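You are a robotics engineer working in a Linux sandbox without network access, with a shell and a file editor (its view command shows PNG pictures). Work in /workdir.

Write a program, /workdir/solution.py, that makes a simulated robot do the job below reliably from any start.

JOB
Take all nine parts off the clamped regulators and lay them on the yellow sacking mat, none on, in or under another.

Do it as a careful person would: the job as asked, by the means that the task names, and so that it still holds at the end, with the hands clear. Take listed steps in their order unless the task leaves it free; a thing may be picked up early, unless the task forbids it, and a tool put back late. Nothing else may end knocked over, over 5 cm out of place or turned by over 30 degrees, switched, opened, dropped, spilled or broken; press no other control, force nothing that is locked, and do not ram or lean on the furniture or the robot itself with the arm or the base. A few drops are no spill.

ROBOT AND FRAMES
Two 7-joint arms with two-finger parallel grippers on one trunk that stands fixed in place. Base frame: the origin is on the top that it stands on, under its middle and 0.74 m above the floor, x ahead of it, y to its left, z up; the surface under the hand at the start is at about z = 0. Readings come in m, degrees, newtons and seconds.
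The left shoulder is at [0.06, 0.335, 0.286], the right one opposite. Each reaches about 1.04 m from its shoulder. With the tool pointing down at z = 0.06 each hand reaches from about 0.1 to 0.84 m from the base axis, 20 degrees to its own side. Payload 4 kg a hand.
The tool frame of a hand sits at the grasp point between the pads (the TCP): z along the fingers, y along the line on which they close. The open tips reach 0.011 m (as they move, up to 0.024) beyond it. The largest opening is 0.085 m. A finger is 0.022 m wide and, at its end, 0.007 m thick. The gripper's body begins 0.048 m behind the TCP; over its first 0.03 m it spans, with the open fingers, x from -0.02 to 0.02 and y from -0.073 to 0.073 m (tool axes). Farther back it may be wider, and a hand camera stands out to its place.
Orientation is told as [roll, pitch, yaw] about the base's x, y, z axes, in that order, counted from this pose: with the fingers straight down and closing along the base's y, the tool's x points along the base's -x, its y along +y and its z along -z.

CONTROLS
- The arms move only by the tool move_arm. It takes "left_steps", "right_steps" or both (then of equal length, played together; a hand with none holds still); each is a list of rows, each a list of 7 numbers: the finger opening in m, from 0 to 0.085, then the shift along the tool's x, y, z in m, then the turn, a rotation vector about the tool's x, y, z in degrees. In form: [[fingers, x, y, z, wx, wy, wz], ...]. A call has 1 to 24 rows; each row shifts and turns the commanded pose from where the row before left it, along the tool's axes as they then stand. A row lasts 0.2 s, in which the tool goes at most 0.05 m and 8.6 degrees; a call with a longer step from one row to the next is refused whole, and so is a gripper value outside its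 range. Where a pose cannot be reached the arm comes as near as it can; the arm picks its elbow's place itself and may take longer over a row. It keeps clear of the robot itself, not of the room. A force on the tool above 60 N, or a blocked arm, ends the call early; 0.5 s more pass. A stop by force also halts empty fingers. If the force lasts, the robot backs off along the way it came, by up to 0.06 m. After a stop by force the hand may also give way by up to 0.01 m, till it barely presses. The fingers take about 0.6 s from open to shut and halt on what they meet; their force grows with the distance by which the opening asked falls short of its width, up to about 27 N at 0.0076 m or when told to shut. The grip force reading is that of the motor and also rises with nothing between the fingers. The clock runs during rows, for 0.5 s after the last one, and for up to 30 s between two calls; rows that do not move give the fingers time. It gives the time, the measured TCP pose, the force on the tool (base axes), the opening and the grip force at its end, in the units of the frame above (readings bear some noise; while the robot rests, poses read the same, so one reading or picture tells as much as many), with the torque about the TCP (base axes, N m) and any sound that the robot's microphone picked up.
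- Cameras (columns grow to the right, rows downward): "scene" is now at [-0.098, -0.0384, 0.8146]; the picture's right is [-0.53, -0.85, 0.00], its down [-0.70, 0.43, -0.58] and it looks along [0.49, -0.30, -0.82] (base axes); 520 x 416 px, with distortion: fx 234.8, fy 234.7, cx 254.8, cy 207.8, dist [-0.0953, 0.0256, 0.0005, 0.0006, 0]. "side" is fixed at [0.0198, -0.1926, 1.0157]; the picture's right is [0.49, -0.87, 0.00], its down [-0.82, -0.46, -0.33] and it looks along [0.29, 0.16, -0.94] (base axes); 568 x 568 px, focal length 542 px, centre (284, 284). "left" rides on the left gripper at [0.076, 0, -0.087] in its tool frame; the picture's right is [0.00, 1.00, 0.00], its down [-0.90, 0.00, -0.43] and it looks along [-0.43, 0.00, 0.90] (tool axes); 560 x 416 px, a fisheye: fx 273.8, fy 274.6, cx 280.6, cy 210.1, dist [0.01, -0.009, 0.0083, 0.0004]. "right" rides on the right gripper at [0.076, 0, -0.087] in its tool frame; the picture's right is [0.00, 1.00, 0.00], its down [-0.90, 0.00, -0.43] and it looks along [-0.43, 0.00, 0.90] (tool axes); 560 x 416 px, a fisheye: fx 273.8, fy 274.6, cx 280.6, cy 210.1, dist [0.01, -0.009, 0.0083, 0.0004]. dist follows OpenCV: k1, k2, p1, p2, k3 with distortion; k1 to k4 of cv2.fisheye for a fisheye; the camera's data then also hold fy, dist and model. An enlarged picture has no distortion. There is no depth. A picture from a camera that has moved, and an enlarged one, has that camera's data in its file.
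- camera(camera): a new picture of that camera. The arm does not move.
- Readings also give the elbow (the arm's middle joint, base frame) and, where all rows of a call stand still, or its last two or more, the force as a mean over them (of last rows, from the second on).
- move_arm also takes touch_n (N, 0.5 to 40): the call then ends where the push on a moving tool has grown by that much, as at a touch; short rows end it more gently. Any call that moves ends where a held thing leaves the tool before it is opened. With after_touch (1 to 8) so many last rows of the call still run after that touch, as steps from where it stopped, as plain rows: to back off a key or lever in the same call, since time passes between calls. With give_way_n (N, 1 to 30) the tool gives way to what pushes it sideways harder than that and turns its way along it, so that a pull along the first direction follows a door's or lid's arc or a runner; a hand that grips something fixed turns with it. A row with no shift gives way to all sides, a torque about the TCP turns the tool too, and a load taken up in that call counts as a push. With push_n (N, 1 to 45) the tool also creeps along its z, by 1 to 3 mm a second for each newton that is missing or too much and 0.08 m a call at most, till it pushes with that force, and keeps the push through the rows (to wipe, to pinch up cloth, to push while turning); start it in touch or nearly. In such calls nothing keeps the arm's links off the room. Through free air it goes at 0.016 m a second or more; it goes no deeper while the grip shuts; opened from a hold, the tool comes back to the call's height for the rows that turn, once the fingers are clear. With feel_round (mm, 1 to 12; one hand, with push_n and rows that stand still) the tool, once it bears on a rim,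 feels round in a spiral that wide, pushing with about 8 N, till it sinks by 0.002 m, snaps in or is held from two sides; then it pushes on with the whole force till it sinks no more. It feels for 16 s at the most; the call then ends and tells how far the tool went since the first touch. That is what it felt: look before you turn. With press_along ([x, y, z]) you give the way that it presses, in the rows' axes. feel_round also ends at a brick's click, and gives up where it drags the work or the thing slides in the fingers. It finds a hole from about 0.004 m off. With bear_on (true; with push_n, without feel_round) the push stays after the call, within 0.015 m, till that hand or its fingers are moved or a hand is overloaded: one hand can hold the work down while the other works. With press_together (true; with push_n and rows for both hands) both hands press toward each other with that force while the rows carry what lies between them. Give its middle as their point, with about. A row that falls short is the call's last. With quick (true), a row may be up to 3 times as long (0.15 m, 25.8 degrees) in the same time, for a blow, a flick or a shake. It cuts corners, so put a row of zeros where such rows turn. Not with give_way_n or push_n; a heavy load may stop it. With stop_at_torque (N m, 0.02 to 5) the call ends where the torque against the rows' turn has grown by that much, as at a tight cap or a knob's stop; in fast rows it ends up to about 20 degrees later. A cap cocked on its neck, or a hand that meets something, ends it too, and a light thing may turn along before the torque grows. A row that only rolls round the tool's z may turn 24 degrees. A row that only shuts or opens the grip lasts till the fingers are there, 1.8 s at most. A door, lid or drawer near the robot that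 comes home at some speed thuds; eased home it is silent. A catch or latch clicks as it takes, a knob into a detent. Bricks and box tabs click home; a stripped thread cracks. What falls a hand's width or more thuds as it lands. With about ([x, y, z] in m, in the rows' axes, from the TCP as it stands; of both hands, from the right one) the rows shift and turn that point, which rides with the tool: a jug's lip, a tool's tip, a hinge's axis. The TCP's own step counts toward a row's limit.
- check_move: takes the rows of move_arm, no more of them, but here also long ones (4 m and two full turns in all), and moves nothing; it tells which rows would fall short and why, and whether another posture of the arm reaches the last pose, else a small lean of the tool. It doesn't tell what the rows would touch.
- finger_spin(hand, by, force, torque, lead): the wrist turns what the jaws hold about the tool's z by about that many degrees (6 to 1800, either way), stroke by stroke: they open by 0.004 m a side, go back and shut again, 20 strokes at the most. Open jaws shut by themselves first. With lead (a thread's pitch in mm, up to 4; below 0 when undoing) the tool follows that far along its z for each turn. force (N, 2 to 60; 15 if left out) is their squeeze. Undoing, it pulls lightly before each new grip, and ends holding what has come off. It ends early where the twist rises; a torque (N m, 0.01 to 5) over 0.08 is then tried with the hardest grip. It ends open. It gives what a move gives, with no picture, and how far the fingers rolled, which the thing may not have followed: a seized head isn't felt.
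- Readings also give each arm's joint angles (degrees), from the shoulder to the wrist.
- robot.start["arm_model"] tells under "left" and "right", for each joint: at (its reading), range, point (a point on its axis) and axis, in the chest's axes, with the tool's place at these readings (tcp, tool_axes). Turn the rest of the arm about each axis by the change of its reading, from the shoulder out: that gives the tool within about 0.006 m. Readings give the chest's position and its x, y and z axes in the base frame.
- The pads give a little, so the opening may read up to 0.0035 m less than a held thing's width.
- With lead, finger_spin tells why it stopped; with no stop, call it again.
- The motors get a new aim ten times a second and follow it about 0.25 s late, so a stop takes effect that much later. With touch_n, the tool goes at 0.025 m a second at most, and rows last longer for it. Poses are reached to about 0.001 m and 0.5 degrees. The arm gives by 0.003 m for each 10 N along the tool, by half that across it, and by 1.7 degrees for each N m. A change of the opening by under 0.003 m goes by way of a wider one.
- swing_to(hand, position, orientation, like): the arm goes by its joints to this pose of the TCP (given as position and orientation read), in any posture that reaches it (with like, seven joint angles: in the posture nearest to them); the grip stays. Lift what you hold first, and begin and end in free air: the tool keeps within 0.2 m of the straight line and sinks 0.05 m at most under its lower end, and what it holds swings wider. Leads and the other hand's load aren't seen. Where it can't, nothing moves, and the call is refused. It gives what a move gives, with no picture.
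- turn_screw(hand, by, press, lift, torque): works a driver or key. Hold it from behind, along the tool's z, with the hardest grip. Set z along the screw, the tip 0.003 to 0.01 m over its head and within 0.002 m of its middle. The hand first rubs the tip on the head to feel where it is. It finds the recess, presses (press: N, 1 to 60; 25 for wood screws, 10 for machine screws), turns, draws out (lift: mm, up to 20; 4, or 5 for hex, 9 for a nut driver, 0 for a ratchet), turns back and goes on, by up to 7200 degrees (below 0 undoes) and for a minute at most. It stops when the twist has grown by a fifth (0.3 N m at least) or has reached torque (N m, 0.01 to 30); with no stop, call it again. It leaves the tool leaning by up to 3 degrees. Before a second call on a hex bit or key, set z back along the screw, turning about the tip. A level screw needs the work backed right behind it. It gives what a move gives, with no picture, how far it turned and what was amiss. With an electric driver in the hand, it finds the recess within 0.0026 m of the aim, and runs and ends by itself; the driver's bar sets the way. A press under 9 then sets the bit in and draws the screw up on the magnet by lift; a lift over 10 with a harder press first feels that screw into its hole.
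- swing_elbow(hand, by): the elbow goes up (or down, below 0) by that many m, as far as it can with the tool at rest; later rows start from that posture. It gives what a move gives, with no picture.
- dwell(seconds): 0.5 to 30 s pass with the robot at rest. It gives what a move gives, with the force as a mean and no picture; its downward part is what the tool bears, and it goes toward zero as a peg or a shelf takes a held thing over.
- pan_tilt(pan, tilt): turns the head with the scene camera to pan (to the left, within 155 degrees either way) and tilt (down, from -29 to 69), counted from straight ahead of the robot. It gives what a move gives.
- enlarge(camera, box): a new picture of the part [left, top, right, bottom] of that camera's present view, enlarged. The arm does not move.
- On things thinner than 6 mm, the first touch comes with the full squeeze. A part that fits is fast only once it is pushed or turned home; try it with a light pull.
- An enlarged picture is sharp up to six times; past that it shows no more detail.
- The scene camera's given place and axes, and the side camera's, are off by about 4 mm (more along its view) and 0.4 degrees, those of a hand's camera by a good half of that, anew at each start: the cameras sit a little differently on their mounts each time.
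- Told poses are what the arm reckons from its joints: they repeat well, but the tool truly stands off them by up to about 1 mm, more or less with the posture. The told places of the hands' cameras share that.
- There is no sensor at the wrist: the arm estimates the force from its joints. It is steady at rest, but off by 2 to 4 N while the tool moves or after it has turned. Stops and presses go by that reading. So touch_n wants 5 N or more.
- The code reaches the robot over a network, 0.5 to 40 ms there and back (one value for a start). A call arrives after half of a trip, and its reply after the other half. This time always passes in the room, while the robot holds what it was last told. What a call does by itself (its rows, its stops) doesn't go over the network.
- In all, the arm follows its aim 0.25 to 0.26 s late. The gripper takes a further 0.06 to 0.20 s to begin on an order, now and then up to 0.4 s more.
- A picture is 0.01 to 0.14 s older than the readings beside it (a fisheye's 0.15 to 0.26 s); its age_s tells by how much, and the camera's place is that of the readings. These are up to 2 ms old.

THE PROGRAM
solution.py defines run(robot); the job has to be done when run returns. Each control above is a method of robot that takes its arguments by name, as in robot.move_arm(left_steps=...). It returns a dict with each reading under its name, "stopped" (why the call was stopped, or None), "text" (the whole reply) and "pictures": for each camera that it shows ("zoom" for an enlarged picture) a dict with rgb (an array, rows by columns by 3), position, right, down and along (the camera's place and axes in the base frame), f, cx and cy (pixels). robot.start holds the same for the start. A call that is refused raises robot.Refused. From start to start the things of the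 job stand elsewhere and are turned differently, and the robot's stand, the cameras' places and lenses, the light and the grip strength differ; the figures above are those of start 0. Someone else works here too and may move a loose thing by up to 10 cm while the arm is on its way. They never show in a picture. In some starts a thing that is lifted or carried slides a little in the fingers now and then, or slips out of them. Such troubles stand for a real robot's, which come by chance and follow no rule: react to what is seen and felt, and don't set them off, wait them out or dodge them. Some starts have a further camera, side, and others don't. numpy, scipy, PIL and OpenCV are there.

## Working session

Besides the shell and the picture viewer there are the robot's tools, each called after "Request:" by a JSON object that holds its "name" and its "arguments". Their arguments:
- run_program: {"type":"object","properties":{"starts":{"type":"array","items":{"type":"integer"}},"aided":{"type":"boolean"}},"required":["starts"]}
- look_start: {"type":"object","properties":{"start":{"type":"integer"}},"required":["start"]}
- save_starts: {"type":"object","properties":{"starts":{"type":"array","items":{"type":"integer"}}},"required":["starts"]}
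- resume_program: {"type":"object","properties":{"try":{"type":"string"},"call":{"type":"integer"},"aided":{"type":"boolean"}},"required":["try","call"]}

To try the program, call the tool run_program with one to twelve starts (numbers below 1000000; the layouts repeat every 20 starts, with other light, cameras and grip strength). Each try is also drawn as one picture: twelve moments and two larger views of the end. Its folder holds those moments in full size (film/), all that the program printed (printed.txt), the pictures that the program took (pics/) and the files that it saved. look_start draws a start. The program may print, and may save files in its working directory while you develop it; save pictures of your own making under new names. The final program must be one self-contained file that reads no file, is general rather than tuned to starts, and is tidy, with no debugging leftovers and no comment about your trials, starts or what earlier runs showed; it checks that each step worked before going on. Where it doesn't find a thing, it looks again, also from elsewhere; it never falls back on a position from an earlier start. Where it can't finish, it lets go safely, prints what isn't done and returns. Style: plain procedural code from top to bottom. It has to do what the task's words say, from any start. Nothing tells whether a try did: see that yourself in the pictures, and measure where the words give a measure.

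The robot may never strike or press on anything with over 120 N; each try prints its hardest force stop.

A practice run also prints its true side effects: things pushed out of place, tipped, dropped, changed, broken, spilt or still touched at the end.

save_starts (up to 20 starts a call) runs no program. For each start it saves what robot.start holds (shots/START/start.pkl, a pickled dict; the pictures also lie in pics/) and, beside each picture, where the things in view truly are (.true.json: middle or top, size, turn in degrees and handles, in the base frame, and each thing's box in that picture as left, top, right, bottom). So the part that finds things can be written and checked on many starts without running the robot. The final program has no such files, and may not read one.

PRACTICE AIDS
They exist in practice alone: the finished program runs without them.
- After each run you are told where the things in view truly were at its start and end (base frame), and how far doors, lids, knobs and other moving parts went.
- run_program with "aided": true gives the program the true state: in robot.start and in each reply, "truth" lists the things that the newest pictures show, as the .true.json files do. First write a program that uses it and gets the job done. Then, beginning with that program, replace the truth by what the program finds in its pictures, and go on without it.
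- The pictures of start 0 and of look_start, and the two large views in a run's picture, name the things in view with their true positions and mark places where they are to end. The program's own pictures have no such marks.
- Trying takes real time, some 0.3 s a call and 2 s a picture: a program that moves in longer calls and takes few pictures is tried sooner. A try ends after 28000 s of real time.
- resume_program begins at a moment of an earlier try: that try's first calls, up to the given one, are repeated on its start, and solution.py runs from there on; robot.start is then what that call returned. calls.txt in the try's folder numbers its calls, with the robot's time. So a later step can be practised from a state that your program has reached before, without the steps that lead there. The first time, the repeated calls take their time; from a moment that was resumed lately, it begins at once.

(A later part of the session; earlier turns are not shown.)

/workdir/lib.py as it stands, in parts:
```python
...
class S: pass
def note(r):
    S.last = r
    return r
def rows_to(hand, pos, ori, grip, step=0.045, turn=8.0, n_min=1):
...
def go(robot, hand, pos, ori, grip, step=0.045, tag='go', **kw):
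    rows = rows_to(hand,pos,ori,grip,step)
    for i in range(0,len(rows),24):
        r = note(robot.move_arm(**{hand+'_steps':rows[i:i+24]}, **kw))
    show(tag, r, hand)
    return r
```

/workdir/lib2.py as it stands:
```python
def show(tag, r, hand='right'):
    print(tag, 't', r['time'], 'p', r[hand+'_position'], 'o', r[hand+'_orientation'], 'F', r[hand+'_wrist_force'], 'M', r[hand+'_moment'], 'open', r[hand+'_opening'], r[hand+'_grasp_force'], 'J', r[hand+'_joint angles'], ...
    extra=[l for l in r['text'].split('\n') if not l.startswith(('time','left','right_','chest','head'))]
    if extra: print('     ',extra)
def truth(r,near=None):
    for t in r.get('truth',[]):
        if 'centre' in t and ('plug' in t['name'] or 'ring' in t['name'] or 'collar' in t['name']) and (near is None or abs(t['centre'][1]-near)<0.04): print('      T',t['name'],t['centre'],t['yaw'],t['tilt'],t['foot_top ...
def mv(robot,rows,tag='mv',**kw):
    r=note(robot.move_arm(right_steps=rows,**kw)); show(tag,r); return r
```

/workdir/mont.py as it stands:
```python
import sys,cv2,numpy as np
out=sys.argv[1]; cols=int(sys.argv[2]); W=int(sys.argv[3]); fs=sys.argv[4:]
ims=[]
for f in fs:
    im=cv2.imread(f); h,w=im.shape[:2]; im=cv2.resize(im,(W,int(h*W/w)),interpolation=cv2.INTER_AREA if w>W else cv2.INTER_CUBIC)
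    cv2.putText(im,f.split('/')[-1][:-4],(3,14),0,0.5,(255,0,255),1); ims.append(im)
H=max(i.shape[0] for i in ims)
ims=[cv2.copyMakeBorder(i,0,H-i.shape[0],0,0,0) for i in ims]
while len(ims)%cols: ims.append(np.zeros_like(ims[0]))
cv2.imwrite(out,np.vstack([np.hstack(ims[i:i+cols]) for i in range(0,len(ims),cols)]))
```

```bash
cd /workdir; cat > pl.sh <<'E'
#!/bin/bash
sed -E 's/"right joints allow[^"]*",? ?//; s/ J \[[^]]*\]//; s/ M \[[^]]*\]//; s/stopped None//' $1/printed.txt | grep -v '^ *\[\]$' | cut -c1-${2:-260}
E
chmod +x pl.sh; ./pl.sh runs/005_start0
```

```text
[(0.30500000000000005, -0.41000000000000003), (0.42500000000000004, -0.34299999999999997), (0.365, -0.34299999999999997), (0.42500000000000004, -0.277), (0.365, -0.277), (0.30500000000000005, -0.277), (0.42500000000000004, -0.21), (0.365, -0.21), (0.3050000000
go t 3.5 p [0.3498, 0.551, 0.3498] o [-0.1, -0.1, 0.0] F [0.1, 0.4, 0.4] open 0.0851 0.1 E [0.041, 0.5941, 0.614] 
go t 5.2 p [0.2999, -0.1508, 0.2996] o [-0.1, -0.1, 0.0] F [0.1, -0.2, 0.7] open 0.0409 0.1 E [0.1408, -0.409, 0.6911] 
elb t 6.2 p [0.3004, -0.1508, 0.2999] o [0.0, -0.1, 0.0] F [1.0, 0.9, 0.6] open 0.0409 0.1 E [0.1142, -0.388, 0.699] 
      ['right hand out of reach, approached as far as the arm can: row 1']
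===== plug 0.275 -0.083
go t 7.7 p [0.2741, -0.0826, 0.1399] o [0.0, 0.0, 0.0] F [0.7, 1.9, 0.0] open 0.0389 0.1 E [0.2559, -0.3172, 0.658] 
go t 9.0 p [0.2749, -0.0833, 0.1092] o [0.0, 0.1, 0.0] F [0.0, 0.3, 1.6] open 0.0389 0.0 E [0.2748, -0.3, 0.646] 
shut t 10.2 p [0.2749, -0.0828, 0.1092] o [0.0, 0.1, 0.1] F [-0.4, 2.1, 1.4] open 0.0221 26.9 E [0.2748, -0.3, 0.646] 
pull t 11.3 p [0.2749, -0.0828, 0.1092] o [0.0, 0.2, 0.1] F [-1.3, 3.4, -4.3] open 0.0221 26.4 E [0.276, -0.3, 0.6459] 
pull t 12.4 p [0.2756, -0.0833, 0.1134] o [0.0, 0.2, 0.0] F [-0.8, 0.8, 1.1] open 0.0221 26.9 E [0.273, -0.3031, 0.6479] 
      ['heard: pop']
pull t 13.5 p [0.2754, -0.0831, 0.1152] o [0.0, 0.1, 0.0] F [0.5, 1.0, 1.2] open 0.0221 27.1 E [0.2721, -0.304, 0.6481] 
pull t 14.6 p [0.2755, -0.0829, 0.1172] o [0.0, 0.1, 0.0] F [2.1, 1.0, 0.3] open 0.0221 27.0 E [0.271, -0.305, 0.649] 
lift t 15.7 p [0.2746, -0.0836, 0.1468] o [-0.1, 0.0, 0.0] F [2.1, 0.0, 0.8] open 0.0221 27.4 E [0.2519, -0.3221, 0.6599] 
carry t 18.4 p [0.3052, -0.4103, 0.146] o [-0.1, 0.0, 0.0] F [-0.4, 2.0, 0.3] open 0.0221 26.6 E [0.0929, -0.515, 0.6621] 
elb t 19.8 p [0.3057, -0.4101, 0.1455] o [-0.2, 0.0, 0.0] F [-1.0, 0.2, 0.1] open 0.0221 26.7 E [0.0989, -0.4459, 0.6891] 
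      ['right hand out of reach, approached as far as the arm can: row 1']
lower t 21.6 p [0.305, -0.409, 0.0539] o [0.1, 0.1, 0.1] F [0.0, -0.1, 0.6] open 0.0221 26.2 E [0.199, -0.4991, 0.645] 
touch t 23.6 p [0.305, -0.4106, 0.0414] o [0.2, 0.2, 0.0] F [-0.1, 2.3, -0.2] open 0.0221 27.2 E [0.2149, -0.499, 0.639] stopped stopped in row 8 (right hand): the force on the tool changed by as much as was asked; the commanded pose now lies on the row's line
      ["stopped in row 8 (right hand): the force on the tool changed by as much as was asked; the commanded pose now lies on the row's line, as far along as the tool got"]
open t 24.5 p [0.3055, -0.4098, 0.0412] o [0.2, 0.2, 0.0] F [-0.3, 2.2, -0.3] open 0.0327 0.0 E [0.2162, -0.4979, 0.6392] 
up t 25.7 p [0.304, -0.4097, 0.1398] o [0.1, -0.4, 0.1] F [-1.4, 0.9, -0.4] open 0.0327 0.0 E [0.0981, -0.4721, 0.6801] 
TRUTH [('cream nec', [0.275, 0.113, 0.053], 0), ('cream nec', [0.275, 0.015, 0.053], 0), ('cream nec', [0.275, -0.083, 0.053], 0), ('white loc', [0.275, 0.113, 0.069], 0), ('white loc', [0.275, 0.015, 0.069], 0), ('white loc', [0.275, -0.083, 0.069], 0), ('red
===== plug 0.275 0.015
go t 28.4 p [0.2764, 0.0155, 0.1389] o [-0.2, 0.2, -0.1] F [-0.7, 0.0, -0.8] open 0.0389 0.0 E [0.279, -0.2381, 0.6329] 
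go t 29.5 p [0.2747, 0.0144, 0.11] o [0.2, 0.0, 0.0] F [0.3, 0.6, -1.7] open 0.0389 0.0 E [0.288, -0.2249, 0.6241] 
shut t 30.6 p [0.275, 0.0149, 0.1103] o [0.3, -0.1, 0.0] F [-0.5, 2.0, -1.0] open 0.0221 26.3 E [0.288, -0.2249, 0.6241] 
pull t 31.7 p [0.275, 0.0149, 0.1103] o [0.3, -0.1, 0.0] F [0.8, 3.7, -4.0] open 0.0221 26.5 E [0.288, -0.2249, 0.6241] 
pull t 32.9 p [0.275, 0.0145, 0.1139] o [0.2, 0.0, 0.0] F [-0.7, 1.8, -1.2] open 0.0221 26.8 E [0.2859, -0.2269, 0.6249] 
      ['heard: pop']
pull t 34.0 p [0.275, 0.0147, 0.1158] o [0.2, -0.1, 0.0] F [-0.2, 2.2, -1.1] open 0.0221 26.9 E [0.2861, -0.228, 0.626] 
pull t 35.1 p [0.275, 0.0146, 0.118] o [0.2, 0.0, 0.0] F [0.7, 1.4, -1.1] open 0.0221 26.8 E [0.285, -0.2287, 0.6271] 
lift t 36.2 p [0.2753, 0.0148, 0.1468] o [-0.1, 0.1, 0.0] F [-0.8, 1.6, -0.8] open 0.0221 27.4 E [0.2752, -0.242, 0.6369] 
carry t 39.3 p [0.4238, -0.3433, 0.1455] o [-0.1, 0.0, 0.1] F [-0.6, 1.8, -3.0] open 0.0215 26.3 E [0.215, -0.477, 0.648] 
elb t 41.0 p [0.4235, -0.343, 0.1458] o [-0.2, -0.2, 0.0] F [0.4, 0.8, -0.5] open 0.0215 26.7 E [0.2049, -0.4029, 0.6742] 
      ['right hand out of reach, approached as far as the arm can: row 1']
lower t 42.7 p [0.4252, -0.3421, 0.0534] o [0.0, -0.1, 0.0] F [0.5, 0.5, 0.0] open 0.0215 26.4 E [0.2819, -0.4171, 0.6329] 
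touch t 44.8 p [0.426, -0.3427, 0.0415] o [0.0, -0.1, 0.0] F [0.3, 1.1, 0.6] open 0.0215 26.7 E [0.2921, -0.4159, 0.626] stopped stopped in row 8 (right hand): the force on the tool changed by as much as was asked; the commanded pose now lies on the row's line
      ["stopped in row 8 (right hand): the force on the tool changed by as much as was asked; the commanded pose now lies on the row's line, as far along as the tool got"]
open t 46.0 p [0.4259, -0.3428, 0.0414] o [0.0, -0.1, 0.0] F [-0.3, 0.5, 0.2] open 0.0333 0.0 E [0.2921, -0.4159, 0.626] 
up t 47.2 p [0.4248, -0.3435, 0.1403] o [0.1, 0.1, 0.0] F [-0.2, 1.5, 0.1] open 0.0333 0.0 E [0.2119, -0.419, 0.6679] 
TRUTH [('cream nec', [0.275, 0.113, 0.053], 0), ('cream nec', [0.275, 0.015, 0.053], 0), ('cream nec', [0.275, -0.083, 0.053], 0), ('white loc', [0.275, 0.113, 0.069], 0), ('white loc', [0.275, 0.015, 0.069], 0), ('white loc', [0.275, -0.083, 0.069], 0), ('red
===== plug 0.275 0.113
go t 50.2 p [0.276, 0.1133, 0.141] o [0.2, 0.1, 0.0] F [-0.8, -0.3, -0.8] open 0.0393 0.1 E [0.253, -0.1541, 0.6159] 
go t 51.5 p [0.2749, 0.113, 0.1091] o [-0.1, -0.2, 0.0] F [0.4, 0.5, -0.4] open 0.0393 0.0 E [0.2559, -0.1388, 0.605] 
shut t 52.4 p [0.2749, 0.1132, 0.1091] o [-0.1, -0.2, 0.0] F [0.3, 1.2, -0.6] open 0.0221 26.7 E [0.2559, -0.1388, 0.605] 
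pull t 53.5 p [0.2749, 0.1132, 0.1091] o [-0.1, -0.2, 0.0] F [0.6, 1.6, -5.9] open 0.0221 27.1 E [0.2559, -0.1388, 0.605] 
pull t 54.6 p [0.2749, 0.1133, 0.1133] o [-0.1, -0.2, 0.0] F [-0.4, 1.2, -1.0] open 0.0221 26.8 E [0.255, -0.14, 0.6071] 
      ['heard: pop']
pull t 55.7 p [0.2748, 0.1128, 0.1151] o [-0.1, -0.2, 0.0] F [-0.7, 1.3, -0.4] open 0.0221 26.9 E [0.255, -0.141, 0.6079] 
pull t 56.8 p [0.2746, 0.113, 0.1171] o [-0.1, -0.2, 0.0] F [-0.6, 1.0, -0.9] open 0.0221 26.9 E [0.2539, -0.1419, 0.6081] 
lift t 57.9 p [0.2757, 0.1128, 0.1464] o [0.1, 0.2, 0.0] F [0.0, 1.5, -0.5] open 0.0221 26.4 E [0.25, -0.1558, 0.6191] 
carry t 61.7 p [0.3648, -0.3436, 0.1466] o [-0.4, 0.0, 0.1] F [0.8, 0.7, -1.8] open 0.0221 26.6 E [0.161, -0.3971, 0.689] 
lower t 63.4 p [0.3637, -0.3422, 0.0534] o [0.1, 0.0, 0.1] F [-0.4, 1.9, -1.6] open 0.0221 26.8 E [0.255, -0.4059, 0.6509] 
touch t 65.5 p [0.3651, -0.3426, 0.0409] o [0.1, 0.0, 0.0] F [0.6, -0.4, 1.4] open 0.0221 26.6 E [0.2689, -0.4039, 0.644] stopped stopped in row 8 (right hand): the force on the tool changed by as much as was asked; the commanded pose now lies on the row's lin
      ["stopped in row 8 (right hand): the force on the tool changed by as much as was asked; the commanded pose now lies on the row's line, as far along as the tool got"]
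open t 66.5 p [0.3651, -0.3426, 0.0408] o [0.1, 0.0, 0.0] F [0.6, -0.5, 1.3] open 0.0327 0.0 E [0.2689, -0.4039, 0.644] 
up t 67.6 p [0.3648, -0.3434, 0.1404] o [-0.1, -0.1, 0.1] F [0.0, -1.1, 1.4] open 0.0327 0.1 E [0.1659, -0.405, 0.6859] 
TRUTH [('cream nec', [0.275, 0.113, 0.053], 0), ('cream nec', [0.275, 0.015, 0.053], 0), ('cream nec', [0.275, -0.083, 0.053], 0), ('white loc', [0.275, 0.113, 0.069], 0), ('white loc', [0.275, 0.015, 0.069], 0), ('white loc', [0.275, -0.083, 0.069], 0), ('red
===== ring 0.275 -0.083
go t 69.7 p [0.277, -0.0823, 0.1399] o [0.0, -0.1, -0.4] F [-0.9, -1.3, 2.0] open 0.0597 0.1 E [0.2071, -0.2869, 0.6778] 
go t 71.2 p [0.274, -0.0836, 0.0859] o [0.0, 0.1, 0.1] F [0.1, -2.1, 2.1] open 0.0597 0.1 E [0.2421, -0.254, 0.6569] 
shut t 72.8 p [0.274, -0.0831, 0.086] o [0.1, 0.1, 0.2] F [-2.4, -0.1, 2.6] open 0.0409 27.1 E [0.2421, -0.254, 0.6569] 
spin t 138.4 p [0.2747, -0.0822, 0.0911] o [-0.8, 0.0, 99.7] F [-1.0, 2.3, -2.1] open 0.0607 0.0 E [0.3569, -0.3229, 0.5841] 
      ['fingers rolled: -641.0', 'strokes: 6']
spin t 157.5 p [0.2745, -0.0825, 0.0969] o [-0.9, -0.1, 99.6] F [-0.7, 1.6, -2.3] open 0.0409 26.5 E [0.3617, -0.33, 0.5788] stopped it has come off its thread and is still held
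      ['fingers rolled: -180.0', 'strokes: 2', 'stopped: it has come off its thread and is still held']
lift t 160.6 p [0.2762, -0.0834, 0.1301] o [-0.1, -0.1, -0.1] F [0.7, -0.7, -0.2] open 0.0409 26.8 E [0.2571, -0.3091, 0.6571] 
carry t 163.0 p [0.4239, -0.277, 0.1284] o [-0.1, 0.0, 0.0] F [0.3, -0.8, 1.8] open 0.0403 26.0 E [0.2569, -0.456, 0.635] 
elb t 164.9 p [0.4246, -0.277, 0.1294] o [0.0, 0.0, 0.0] F [0.1, -0.4, 1.1] open 0.0403 25.8 E [0.2291, -0.3609, 0.67] 
      ['right hand out of reach, approached as far as the arm can: row 1']
lower t 166.6 p [0.4243, -0.2771, 0.0358] o [0.0, 0.1, -0.1] F [0.4, -1.3, 0.0] open 0.0403 26.1 E [0.305, -0.3469, 0.628] 
touch t 168.8 p [0.4253, -0.2769, 0.0258] o [0.0, 0.1, 0.0] F [0.1, 0.2, -0.4] open 0.0403 26.1 E [0.3138, -0.3449, 0.6212] stopped stopped in row 8 (right hand): the force on the tool changed by as much as was asked; the commanded pose now lies on the row's l
      ["stopped in row 8 (right hand): the force on the tool changed by as much as was asked; the commanded pose now lies on the row's line, as far along as the tool got"]
open t 170.4 p [0.4254, -0.2769, 0.0258] o [0.0, 0.1, 0.0] F [0.1, 0.2, -0.9] open 0.0535 0.0 E [0.3138, -0.3449, 0.6212] 
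up t 171.5 p [0.4247, -0.2767, 0.1408] o [0.0, -0.1, 0.0] F [-1.0, 1.3, 0.6] open 0.0535 0.1 E [0.22, -0.3651, 0.6729] 
TRUTH [('cream nec', [0.275, 0.113, 0.053], 0), ('cream nec', [0.275, 0.015, 0.053], 0), ('cream nec', [0.275, -0.083, 0.053], 0), ('white loc', [0.275, 0.113, 0.069], 0), ('white loc', [0.275, 0.015, 0.069], 0), ('white loc', [0.426, -0.277, 0.008], 0), ('red
===== ring 0.275 0.015
go t 173.9 p [0.2737, 0.0152, 0.1393] o [0.0, -0.1, 0.0] F [0.8, 0.6, 0.8] open 0.0597 0.0 E [0.2111, -0.2098, 0.6599] 
go t 175.4 p [0.276, 0.0147, 0.0859] o [0.0, -0.1, 0.0] F [-0.8, -0.4, 1.2] open 0.0597 0.0 E [0.2339, -0.1811, 0.6389] 
shut t 177.0 p [0.276, 0.0152, 0.086] o [0.1, 0.0, 0.0] F [0.1, 2.1, 0.3] open 0.0409 27.0 E [0.2351, -0.181, 0.638] 
spin t 239.8 p [0.275, 0.0149, 0.0894] o [-0.5, -0.3, 90.6] F [-0.9, 4.2, -2.7] open 0.0607 0.0 E [0.3511, -0.235, 0.5749] 
      ['fingers rolled: -630.0', 'strokes: 5']
spin t 258.8 p [0.275, 0.0154, 0.096] o [-0.5, -0.5, 90.6] F [0.2, 3.6, -1.5] open 0.0409 26.6 E [0.3551, -0.241, 0.5719] stopped it has come off its thread and is still held
      ['fingers rolled: -180.0', 'strokes: 2', 'stopped: it has come off its thread and is still held']
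lift t 261.7 p [0.2745, 0.0157, 0.1296] o [0.1, -0.1, 0.2] F [-0.8, 0.1, 0.4] open 0.0409 26.4 E [0.2711, -0.2301, 0.6361] 
carry t 264.4 p [0.365, -0.2777, 0.1295] o [-0.2, 0.1, -0.2] F [-0.7, 1.4, 0.6] open 0.0409 26.8 E [0.2099, -0.426, 0.6669] 
elb t 265.9 p [0.3651, -0.2775, 0.1296] o [-0.3, 0.1, -0.2] F [-0.3, 1.2, 0.8] open 0.0409 27.1 E [0.1911, -0.3681, 0.684] 
      ['right hand out of reach, approached as far as the arm can: row 1']
lower t 267.7 p [0.3636, -0.2764, 0.0365] o [0.3, 0.1, 0.3] F [-0.6, 1.5, 0.6] open 0.0409 26.7 E [0.2838, -0.3513, 0.6409] 
touch t 269.7 p [0.3659, -0.2767, 0.0253] o [0.3, 0.1, 0.3] F [-0.1, 0.9, 1.5] open 0.0409 27.2 E [0.296, -0.3459, 0.6339] stopped stopped in row 8 (right hand): the force on the tool changed by as much as was asked; the commanded pose now lies on the row's li
      ["stopped in row 8 (right hand): the force on the tool changed by as much as was asked; the commanded pose now lies on the row's line, as far along as the tool got"]
open t 270.8 p [0.3659, -0.2766, 0.0252] o [-0.2, 0.3, -0.2] F [0.7, 0.2, 1.2] open 0.0528 0.0 E [0.297, -0.3432, 0.6331] 
up t 271.9 p [0.3646, -0.2778, 0.1403] o [-0.1, -0.4, 0.3] F [0.1, -1.5, 0.5] open 0.0528 0.0 E [0.1799, -0.3749, 0.6872] 
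TRUTH [('cream nec', [0.275, 0.113, 0.053], 0), ('cream nec', [0.275, 0.015, 0.053], 0), ('cream nec', [0.275, -0.083, 0.053], 0), ('white loc', [0.275, 0.113, 0.069], 0), ('white loc', [0.365, -0.277, 0.008], 0), ('white loc', [0.426, -0.277, 0.008], 0), ('re
===== ring 0.275 0.113
go t 274.5 p [0.2751, 0.1136, 0.1414] o [0.2, 0.0, 0.2] F [0.7, -0.7, 0.1] open 0.0587 0.0 E [0.2468, -0.1521, 0.618] 
go t 276.0 p [0.276, 0.112, 0.0857] o [0.2, 0.1, -0.3] F [0.4, -1.1, -0.6] open 0.0587 0.1 E [0.258, -0.129, 0.598] 
shut t 277.6 p [0.2758, 0.1132, 0.0861] o [0.2, 0.2, -0.3] F [1.3, 1.1, 0.4] open 0.0409 26.4 E [0.2589, -0.129, 0.5969] 
spin t 340.4 p [0.2749, 0.1127, 0.0905] o [-0.3, 0.2, 89.8] F [-0.4, 1.2, -2.5] open 0.0607 0.1 E [0.348, -0.158, 0.54] 
      ['fingers rolled: -630.0', 'strokes: 5']
spin t 359.4 p [0.2748, 0.1132, 0.097] o [-0.3, -0.1, 89.7] F [-0.8, 2.6, -2.1] open 0.0409 26.9 E [0.35, -0.1611, 0.5399] stopped it has come off its thread and is still held
      ['fingers rolled: -180.0', 'strokes: 2', 'stopped: it has come off its thread and is still held']
lift t 362.4 p [0.2744, 0.1135, 0.1293] o [-0.1, 0.0, 0.2] F [0.9, -1.1, -0.5] open 0.0409 26.7 E [0.2791, -0.1558, 0.6] 
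carry t 365.7 p [0.3054, -0.2771, 0.1287] o [-0.1, 0.0, 0.3] F [0.6, -0.4, 0.1] open 0.0409 26.8 E [0.1621, -0.4053, 0.687] 
lower t 367.4 p [0.3049, -0.2762, 0.0373] o [-0.1, 0.1, -0.1] F [0.4, -0.2, -1.3] open 0.0409 26.6 E [0.2729, -0.3629, 0.647] 
touch t 369.4 p [0.3053, -0.2775, 0.026] o [0.3, -0.1, -0.2] F [0.0, -0.8, 1.5] open 0.0409 27.0 E [0.283, -0.3458, 0.642] stopped stopped in row 8 (right hand): the force on the tool changed by as much as was asked; the commanded pose now lies on the row's li
      ["stopped in row 8 (right hand): the force on the tool changed by as much as was asked; the commanded pose now lies on the row's line, as far along as the tool got"]
open t 370.3 p [0.3053, -0.2774, 0.0259] o [0.3, -0.1, -0.2] F [0.2, -0.2, 0.9] open 0.0528 0.1 E [0.2839, -0.3458, 0.642] 
up t 371.6 p [0.3053, -0.2773, 0.1403] o [-0.1, -0.1, 0.0] F [-0.1, -1.1, 2.2] open 0.0528 0.0 E [0.1481, -0.4051, 0.6901] 
TRUTH [('cream nec', [0.275, 0.113, 0.053], 0), ('cream nec', [0.275, 0.015, 0.053], 0), ('cream nec', [0.275, -0.083, 0.053], 0), ('white loc', [0.305, -0.278, 0.008], 0), ('white loc', [0.365, -0.277, 0.008], 0), ('white loc', [0.426, -0.277, 0.008], 0), ('r
===== collar 0.275 -0.083
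go t 373.4 p [0.274, -0.0821, 0.1394] o [-0.2, -0.1, 0.1] F [-0.7, -2.2, 0.8] open 0.066 0.1 E [0.2351, -0.304, 0.6681] 
go t 375.1 p [0.2748, -0.0831, 0.0699] o [0.2, 0.4, 0.1] F [0.8, -0.4, 2.3] open 0.066 0.1 E [0.279, -0.2623, 0.639] 
shut t 376.5 p [0.2749, -0.0828, 0.0701] o [0.3, 0.4, 0.1] F [0.8, -0.1, 2.1] open 0.0479 26.7 E [0.279, -0.2623, 0.639] 
pull t 377.6 p [0.2749, -0.0828, 0.0701] o [0.3, 0.4, 0.1] F [1.0, 0.5, -4.6] open 0.0479 26.7 E [0.279, -0.2623, 0.639] 
pull t 378.7 p [0.2751, -0.0824, 0.0735] o [0.3, 0.4, 0.1] F [-1.2, 0.1, 2.3] open 0.0479 26.6 E [0.2769, -0.2651, 0.6399] 
      ['heard: pop']
pull t 379.9 p [0.275, -0.0824, 0.0754] o [0.3, 0.4, 0.1] F [-0.5, 0.5, 1.8] open 0.0479 26.7 E [0.276, -0.2659, 0.6412] 
pull t 381.0 p [0.2751, -0.0823, 0.0773] o [0.3, 0.4, 0.1] F [0.2, 1.1, 1.1] open 0.0479 27.1 E [0.275, -0.2682, 0.642] 
lift t 382.7 p [0.2742, -0.0836, 0.1289] o [0.1, -0.1, 0.1] F [0.3, -0.7, 1.1] open 0.0479 26.5 E [0.239, -0.2991, 0.665] 
carry t 384.6 p [0.4253, -0.2118, 0.1286] o [-0.2, 0.1, -0.3] F [0.5, -1.8, 2.8] open 0.0479 26.7 E [0.275, -0.397, 0.6411] 
lower t 386.3 p [0.4248, -0.2085, 0.0344] o [-0.1, -0.1, -0.1] F [0.7, -1.4, 2.3] open 0.0479 26.7 E [0.338, -0.37, 0.599] 
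touch t 388.4 p [0.4255, -0.2101, 0.0237] o [0.1, -0.1, 0.0] F [-0.6, 0.4, -1.5] open 0.0479 27.0 E [0.3448, -0.3682, 0.5931] stopped stopped in row 8 (right hand): the force on the tool changed by as much as was asked; the commanded pose now lies on the row's
      ["stopped in row 8 (right hand): the force on the tool changed by as much as was asked; the commanded pose now lies on the row's line, as far along as the tool got"]
open t 389.3 p [0.4252, -0.2102, 0.0237] o [0.1, -0.1, 0.0] F [-0.9, 0.1, -1.8] open 0.0601 0.1 E [0.3448, -0.3682, 0.5931] 
up t 390.4 p [0.4246, -0.2102, 0.1399] o [0.1, -0.3, 0.0] F [-1.7, 1.8, -3.1] open 0.0601 0.0 E [0.267, -0.4, 0.6462] 
TRUTH [('cream nec', [0.275, 0.113, 0.053], 0), ('cream nec', [0.275, 0.015, 0.053], 0), ('cream nec', [0.426, -0.211, 0.007], 0), ('white loc', [0.305, -0.278, 0.008], 0), ('white loc', [0.365, -0.277, 0.008], 0), ('white loc', [0.426, -0.277, 0.008], 0), ('r
===== collar 0.275 0.015
go t 392.5 p [0.2743, 0.0147, 0.1402] o [0.1, 0.2, 0.3] F [0.2, 0.7, -0.3] open 0.066 0.1 E [0.2698, -0.237, 0.6389] 
go t 394.3 p [0.2754, 0.0147, 0.0696] o [0.0, 0.3, -0.1] F [-0.8, 2.9, -1.1] open 0.066 0.1 E [0.296, -0.199, 0.6088] 
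shut t 395.7 p [0.2749, 0.0155, 0.0698] o [-0.1, 0.1, -0.1] F [-0.4, 2.4, -1.0] open 0.0479 27.0 E [0.2949, -0.1978, 0.609] 
pull t 396.8 p [0.2749, 0.0155, 0.0698] o [-0.1, 0.1, -0.1] F [0.1, 3.2, -7.4] open 0.0479 26.5 E [0.2949, -0.1978, 0.609] 
pull t 397.9 p [0.2748, 0.0153, 0.0733] o [-0.1, 0.1, -0.1] F [-0.1, 2.2, -2.8] open 0.0479 26.7 E [0.2941, -0.2, 0.611] 
      ['heard: pop']
pull t 399.0 p [0.2752, 0.0149, 0.0758] o [0.0, 0.1, -0.1] F [-0.6, 0.5, -1.6] open 0.0479 27.0 E [0.2939, -0.2018, 0.6121] 
pull t 400.1 p [0.2753, 0.015, 0.0775] o [-0.1, 0.1, -0.1] F [0.6, 0.6, -1.9] open 0.0479 26.5 E [0.293, -0.2029, 0.6131] 
lift t 401.8 p [0.2745, 0.0152, 0.1287] o [-0.1, 0.1, -0.1] F [-2.1, 1.0, -0.3] open 0.0479 26.3 E [0.275, -0.23, 0.6338] 
carry t 404.3 p [0.3653, -0.2102, 0.1274] o [-0.1, -0.1, -0.1] F [0.5, 0.7, -1.4] open 0.0479 26.9 E [0.24, -0.3898, 0.6618] 
lower t 406.0 p [0.3649, -0.2092, 0.0349] o [-0.1, -0.2, 0.0] F [-0.9, -0.4, 0.4] open 0.0479 27.2 E [0.3138, -0.351, 0.6198] 
touch t 408.2 p [0.3653, -0.2099, 0.0236] o [0.0, 0.1, 0.0] F [0.4, -0.2, -1.4] open 0.0479 26.4 E [0.3229, -0.3458, 0.6139] stopped stopped in row 9 (right hand): the force on the tool changed by as much as was asked; the commanded pose now lies on the row's 
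      ["stopped in row 9 (right hand): the force on the tool changed by as much as was asked; the commanded pose now lies on the row's line, as far along as the tool got"]
open t 409.1 p [0.3653, -0.2099, 0.0235] o [0.0, 0.1, 0.0] F [0.6, -0.1, -1.2] open 0.0601 0.2 E [0.3229, -0.3458, 0.6139] 
up t 410.3 p [0.3653, -0.21, 0.1407] o [0.2, -0.1, 0.0] F [0.1, 1.4, -1.9] open 0.0601 0.1 E [0.2301, -0.3969, 0.665] 
TRUTH [('cream nec', [0.275, 0.113, 0.053], 0), ('cream nec', [0.366, -0.21, 0.007], 0), ('cream nec', [0.426, -0.211, 0.007], 0), ('white loc', [0.305, -0.278, 0.008], 0), ('white loc', [0.365, -0.277, 0.008], 0), ('white loc', [0.426, -0.277, 0.008], 0), ('r
===== collar 0.275 0.113
go t 412.6 p [0.2733, 0.1126, 0.1403] o [0.2, 0.0, 0.0] F [0.2, 0.3, -1.2] open 0.066 0.0 E [0.2849, -0.1639, 0.601] 
go t 414.3 p [0.2745, 0.1131, 0.0686] o [0.0, 0.1, 0.0] F [0.1, 1.8, -2.6] open 0.066 0.1 E [0.3019, -0.1349, 0.5691] 
shut t 415.9 p [0.2746, 0.1135, 0.069] o [0.2, 0.1, 0.1] F [-1.0, 2.5, -1.9] open 0.0479 27.1 E [0.3019, -0.1359, 0.57] 
pull t 417.1 p [0.2746, 0.1134, 0.069] o [0.3, 0.2, 0.1] F [-0.3, 3.4, -5.4] open 0.0479 26.8 E [0.303, -0.136, 0.5699] 
pull t 418.2 p [0.2751, 0.113, 0.0722] o [0.2, 0.1, 0.1] F [0.7, 1.4, -1.5] open 0.0479 26.7 E [0.302, -0.1381, 0.571] 
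      ['heard: pop']
pull t 419.3 p [0.275, 0.1129, 0.0745] o [0.2, 0.1, 0.1] F [0.5, 1.7, -1.4] open 0.0479 26.5 E [0.3011, -0.1389, 0.5721] 
pull t 420.4 p [0.2751, 0.1132, 0.0765] o [0.2, 0.1, 0.1] F [1.1, 0.7, -1.8] open 0.0479 26.4 E [0.3009, -0.139, 0.5729] 
lift t 422.1 p [0.2751, 0.1133, 0.1291] o [-0.4, -0.1, 0.1] F [-0.1, 0.9, -2.3] open 0.0479 27.3 E [0.288, -0.1569, 0.594] 
carry t 424.8 p [0.3053, -0.2109, 0.1258] o [0.1, 0.1, -0.2] F [0.7, 0.7, -2.1] open 0.0479 27.0 E [0.206, -0.3867, 0.676] 
lower t 426.5 p [0.3047, -0.2095, 0.0354] o [-0.2, 0.0, 0.3] F [-0.4, 1.8, -1.9] open 0.0479 26.8 E [0.2899, -0.322, 0.6382] 
touch t 428.8 p [0.3046, -0.2096, 0.0228] o [0.3, -0.2, 0.2] F [0.3, 0.1, 0.5] open 0.0479 27.2 E [0.298, -0.3062, 0.6321] stopped stopped in row 9 (right hand): the force on the tool changed by as much as was asked; the commanded pose now lies on the row's li
      ["stopped in row 9 (right hand): the force on the tool changed by as much as was asked; the commanded pose now lies on the row's line, as far along as the tool got"]
open t 429.7 p [0.3047, -0.2096, 0.0228] o [0.3, -0.2, 0.2] F [-0.1, 0.3, 0.4] open 0.0601 0.0 E [0.298, -0.3062, 0.6321] 
up t 430.8 p [0.3048, -0.2102, 0.1403] o [0.0, -0.1, -0.4] F [0.7, -0.7, 0.6] open 0.0601 0.1 E [0.19, -0.3891, 0.6817] 
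TRUTH [('cream nec', [0.306, -0.21, 0.007], 0), ('cream nec', [0.366, -0.21, 0.007], 0), ('cream nec', [0.426, -0.211, 0.007], 0), ('white loc', [0.305, -0.278, 0.008], 0), ('white loc', [0.365, -0.277, 0.008], 0), ('white loc', [0.426, -0.277, 0.008], 0), ('r
go t 432.3 p [0.366, -0.3099, 0.2496] o [0.3, 0.2, 0.3] F [0.2, -0.3, -0.4] open 0.0848 0.0 E [0.1029, -0.4129, 0.6961] 
go t 434.6 p [0.3064, 0.0155, 0.1982] o [-0.5, 0.0, -0.2] F [1.0, -1.8, 0.4] open 0.0848 0.0 E [0.2719, -0.263, 0.6429] 
```

```bash
cd /workdir; P=runs/005_start0/pics; python3 mont.py tmp/m.png 2 900 $(ls $P/*_right.png | tail -2)
```

```text
(no output)
```

View /workdir/tmp/m.png

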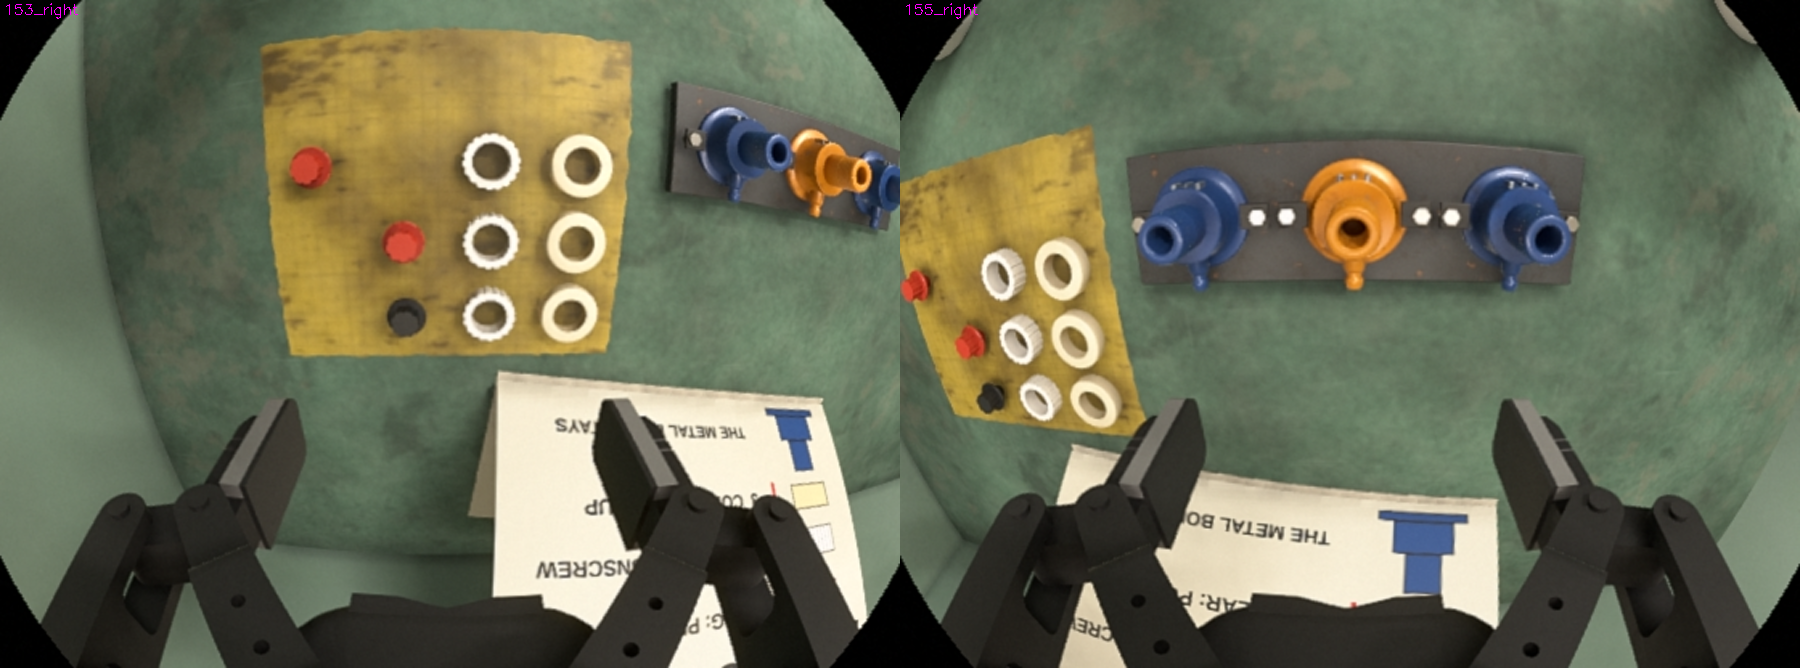

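```bash
cd /workdir; cat > exp5.py <<'E'
def show(tag, r, hand='right'):
    extra=[l for l in r['text'].split('\n') if not l.startswith(('time','left','right_','right joints','right hand out','chest','head','stopped'))]
    print(tag, r['time'], r[hand+'_position'], r[hand+'_orientation'], 'F', r[hand+'_wrist_force'], 'o', r[hand+'_opening'], r[hand+'_grasp_force'], 'E', r[hand+'_elbow'], (r['stopped'] or '')[:110], extra or '')
def tipz(w):
    y=w/2-0.0057
    return 0.011+np.sqrt(0.0575**2-y*y)-0.044
def go2(robot,pos,grip,step=0.045,yaw=0,still=0,tag='go',**kw):
    rows=rows_to('right',pos,[0,0,yaw],grip,step)+[[grip,0,0,0,0,0,0]]*still
    for i in range(0,len(rows),24):
        r=note(robot.move_arm(right_steps=rows[i:i+24],**kw))
        if r['stopped']: break
    show(tag,r); return r
def elbow(robot):
    r=note(robot.swing_elbow(hand='right',by=0.1)); show('elb',r)
def tr(r):
    print('TRUTH',[(t['name'][:3],t['centre'],t['tilt']) for t in r['truth'] if 'centre' in t and 'clamp' not in t['name']])
def snap(robot,tag,cam='right'):
    r=robot.camera(camera=cam)
    S.pics.append((tag,r['pictures'][cam],r['truth'],S.last['right_position'],S.last['right_orientation'],S.last['right_opening']))
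    return r
def run(robot):
    note(robot.start); S.pics=[]
    T=robot.start['truth']
    regs=sorted([t['centre'][:2] for t in T if 'collar' in t['name']],key=lambda p:p[1])
    mat=[t for t in T if 'mat' in t['name']][0]['top']
    slots=[(mat[0]+dx,mat[1]+dy) for dy in (-0.1,-0.033,0.033,0.1) for dx in (0.09,0.03,-0.03,-0.09)]
    slots=[s for s in slots if np.hypot(s[0]-0.06,s[1]+0.335)>0.245][-9:]
    go(robot,'left',[0.35,0.55,0.35],[0,0,0],0.085)
    go2(robot,[0.38,-0.15,0.3],0.085,still=1)
    elbow(robot); snap(robot,'survey0')
    go2(robot,[0.36,0.12,0.3],0.085,still=1); snap(robot,'survey1')
    for X,Y in regs:
        go2(robot,[X+0.076,Y,0.16],0.085,still=2); snap(robot,'reg0')
    X,Y=regs[1]
    go2(robot,[X,Y-0.076,0.16],0.085,yaw=-90,still=2); snap(robot,'reg-90')
    go2(robot,[X-0.076,Y,0.16],0.085,yaw=-179,still=2); snap(robot,'reg180')
    go2(robot,[X,Y,0.16],0.085,yaw=-90)
    k=0
    for kind,w,low,tip in (('plug',0.021,0.068,0.085),('ring',0.041,0.061,0.063),('collar',0.048,0.046,0.0475)):
        for X,Y in regs:
            print('=====',kind,X,Y)
            z=tip+tipz(w); op=w+0.018
            go2(robot,[X,Y,0.14],op,still=1)
            go2(robot,[X,Y,z],op,step=0.015,still=1)
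            r=mv(robot,[[0]*7],'shut')
            if kind=='ring':
                for i in range(5):
                    r=note(robot.finger_spin(hand='right',by=-1200,force=20,lead=-2)); show('spin',r)
                    if r['right_grasp_force']>5: break
            else:
                r=mv(robot,[[0,0,0,-0.002,0,0,0]]*4,'pull')
            s=slots[k]; k+=1
            h=z-low
            for tag,p,st in (('lift',[X,Y,h+0.088],0.01),('out',[X+0.09,Y,h+0.088],0.02),('down',[X+0.09,Y,h+0.036],0.02),('lane',[X+0.09,mat[1]+0.14,h+0.036],0.025),('carry',[*s,h+0.036],0.025),('lower',[*s,h+0.010],0.01)):
                r=go2(robot,p,0,step=st,tag=tag,yaw=S.last['right_orientation'][2] if tag=='lift' else 0)
                if r['stopped'] or r['right_opening']<0.01: break
                if r['right_elbow'][1]<-0.45: elbow(robot)
            if r['right_opening']>0.01 and not r['stopped']:
                snap(robot,'held')
                r=go2(robot,[*s,h-0.005],0,step=0.002,tag='touch',touch_n=5)
                mv(robot,[[w+0.012,0,0,0,0,0,0]],'open')
                go2(robot,[*s,0.14],w+0.012,tag='up')
            else:
                print('LOST',r['text'].split('\n')[-3:])
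                p=r['right_position']
                snap(robot,'lost0')
                go2(robot,[p[0],p[1],0.2],0.085,still=3); tr(snap(robot,'lost1'))
                go2(robot,[X+0.076,Y,0.16],0.085,still=2); snap(robot,'lost2')
                tr(robot.camera(camera='scene'))
            go2(robot,[mat[0]+0.06,mat[1]+0.03,0.22],0.085,still=1)
            tr(snap(robot,'mat'))
        go2(robot,[regs[1][0]+0.076,regs[1][1],0.22],0.085,still=1); snap(robot,'row')
    pickle.dump(S.pics,open('pics.pkl','wb'))
E
cat lib.py lib2.py exp5.py > solution.py
```

```text
(no output)
```

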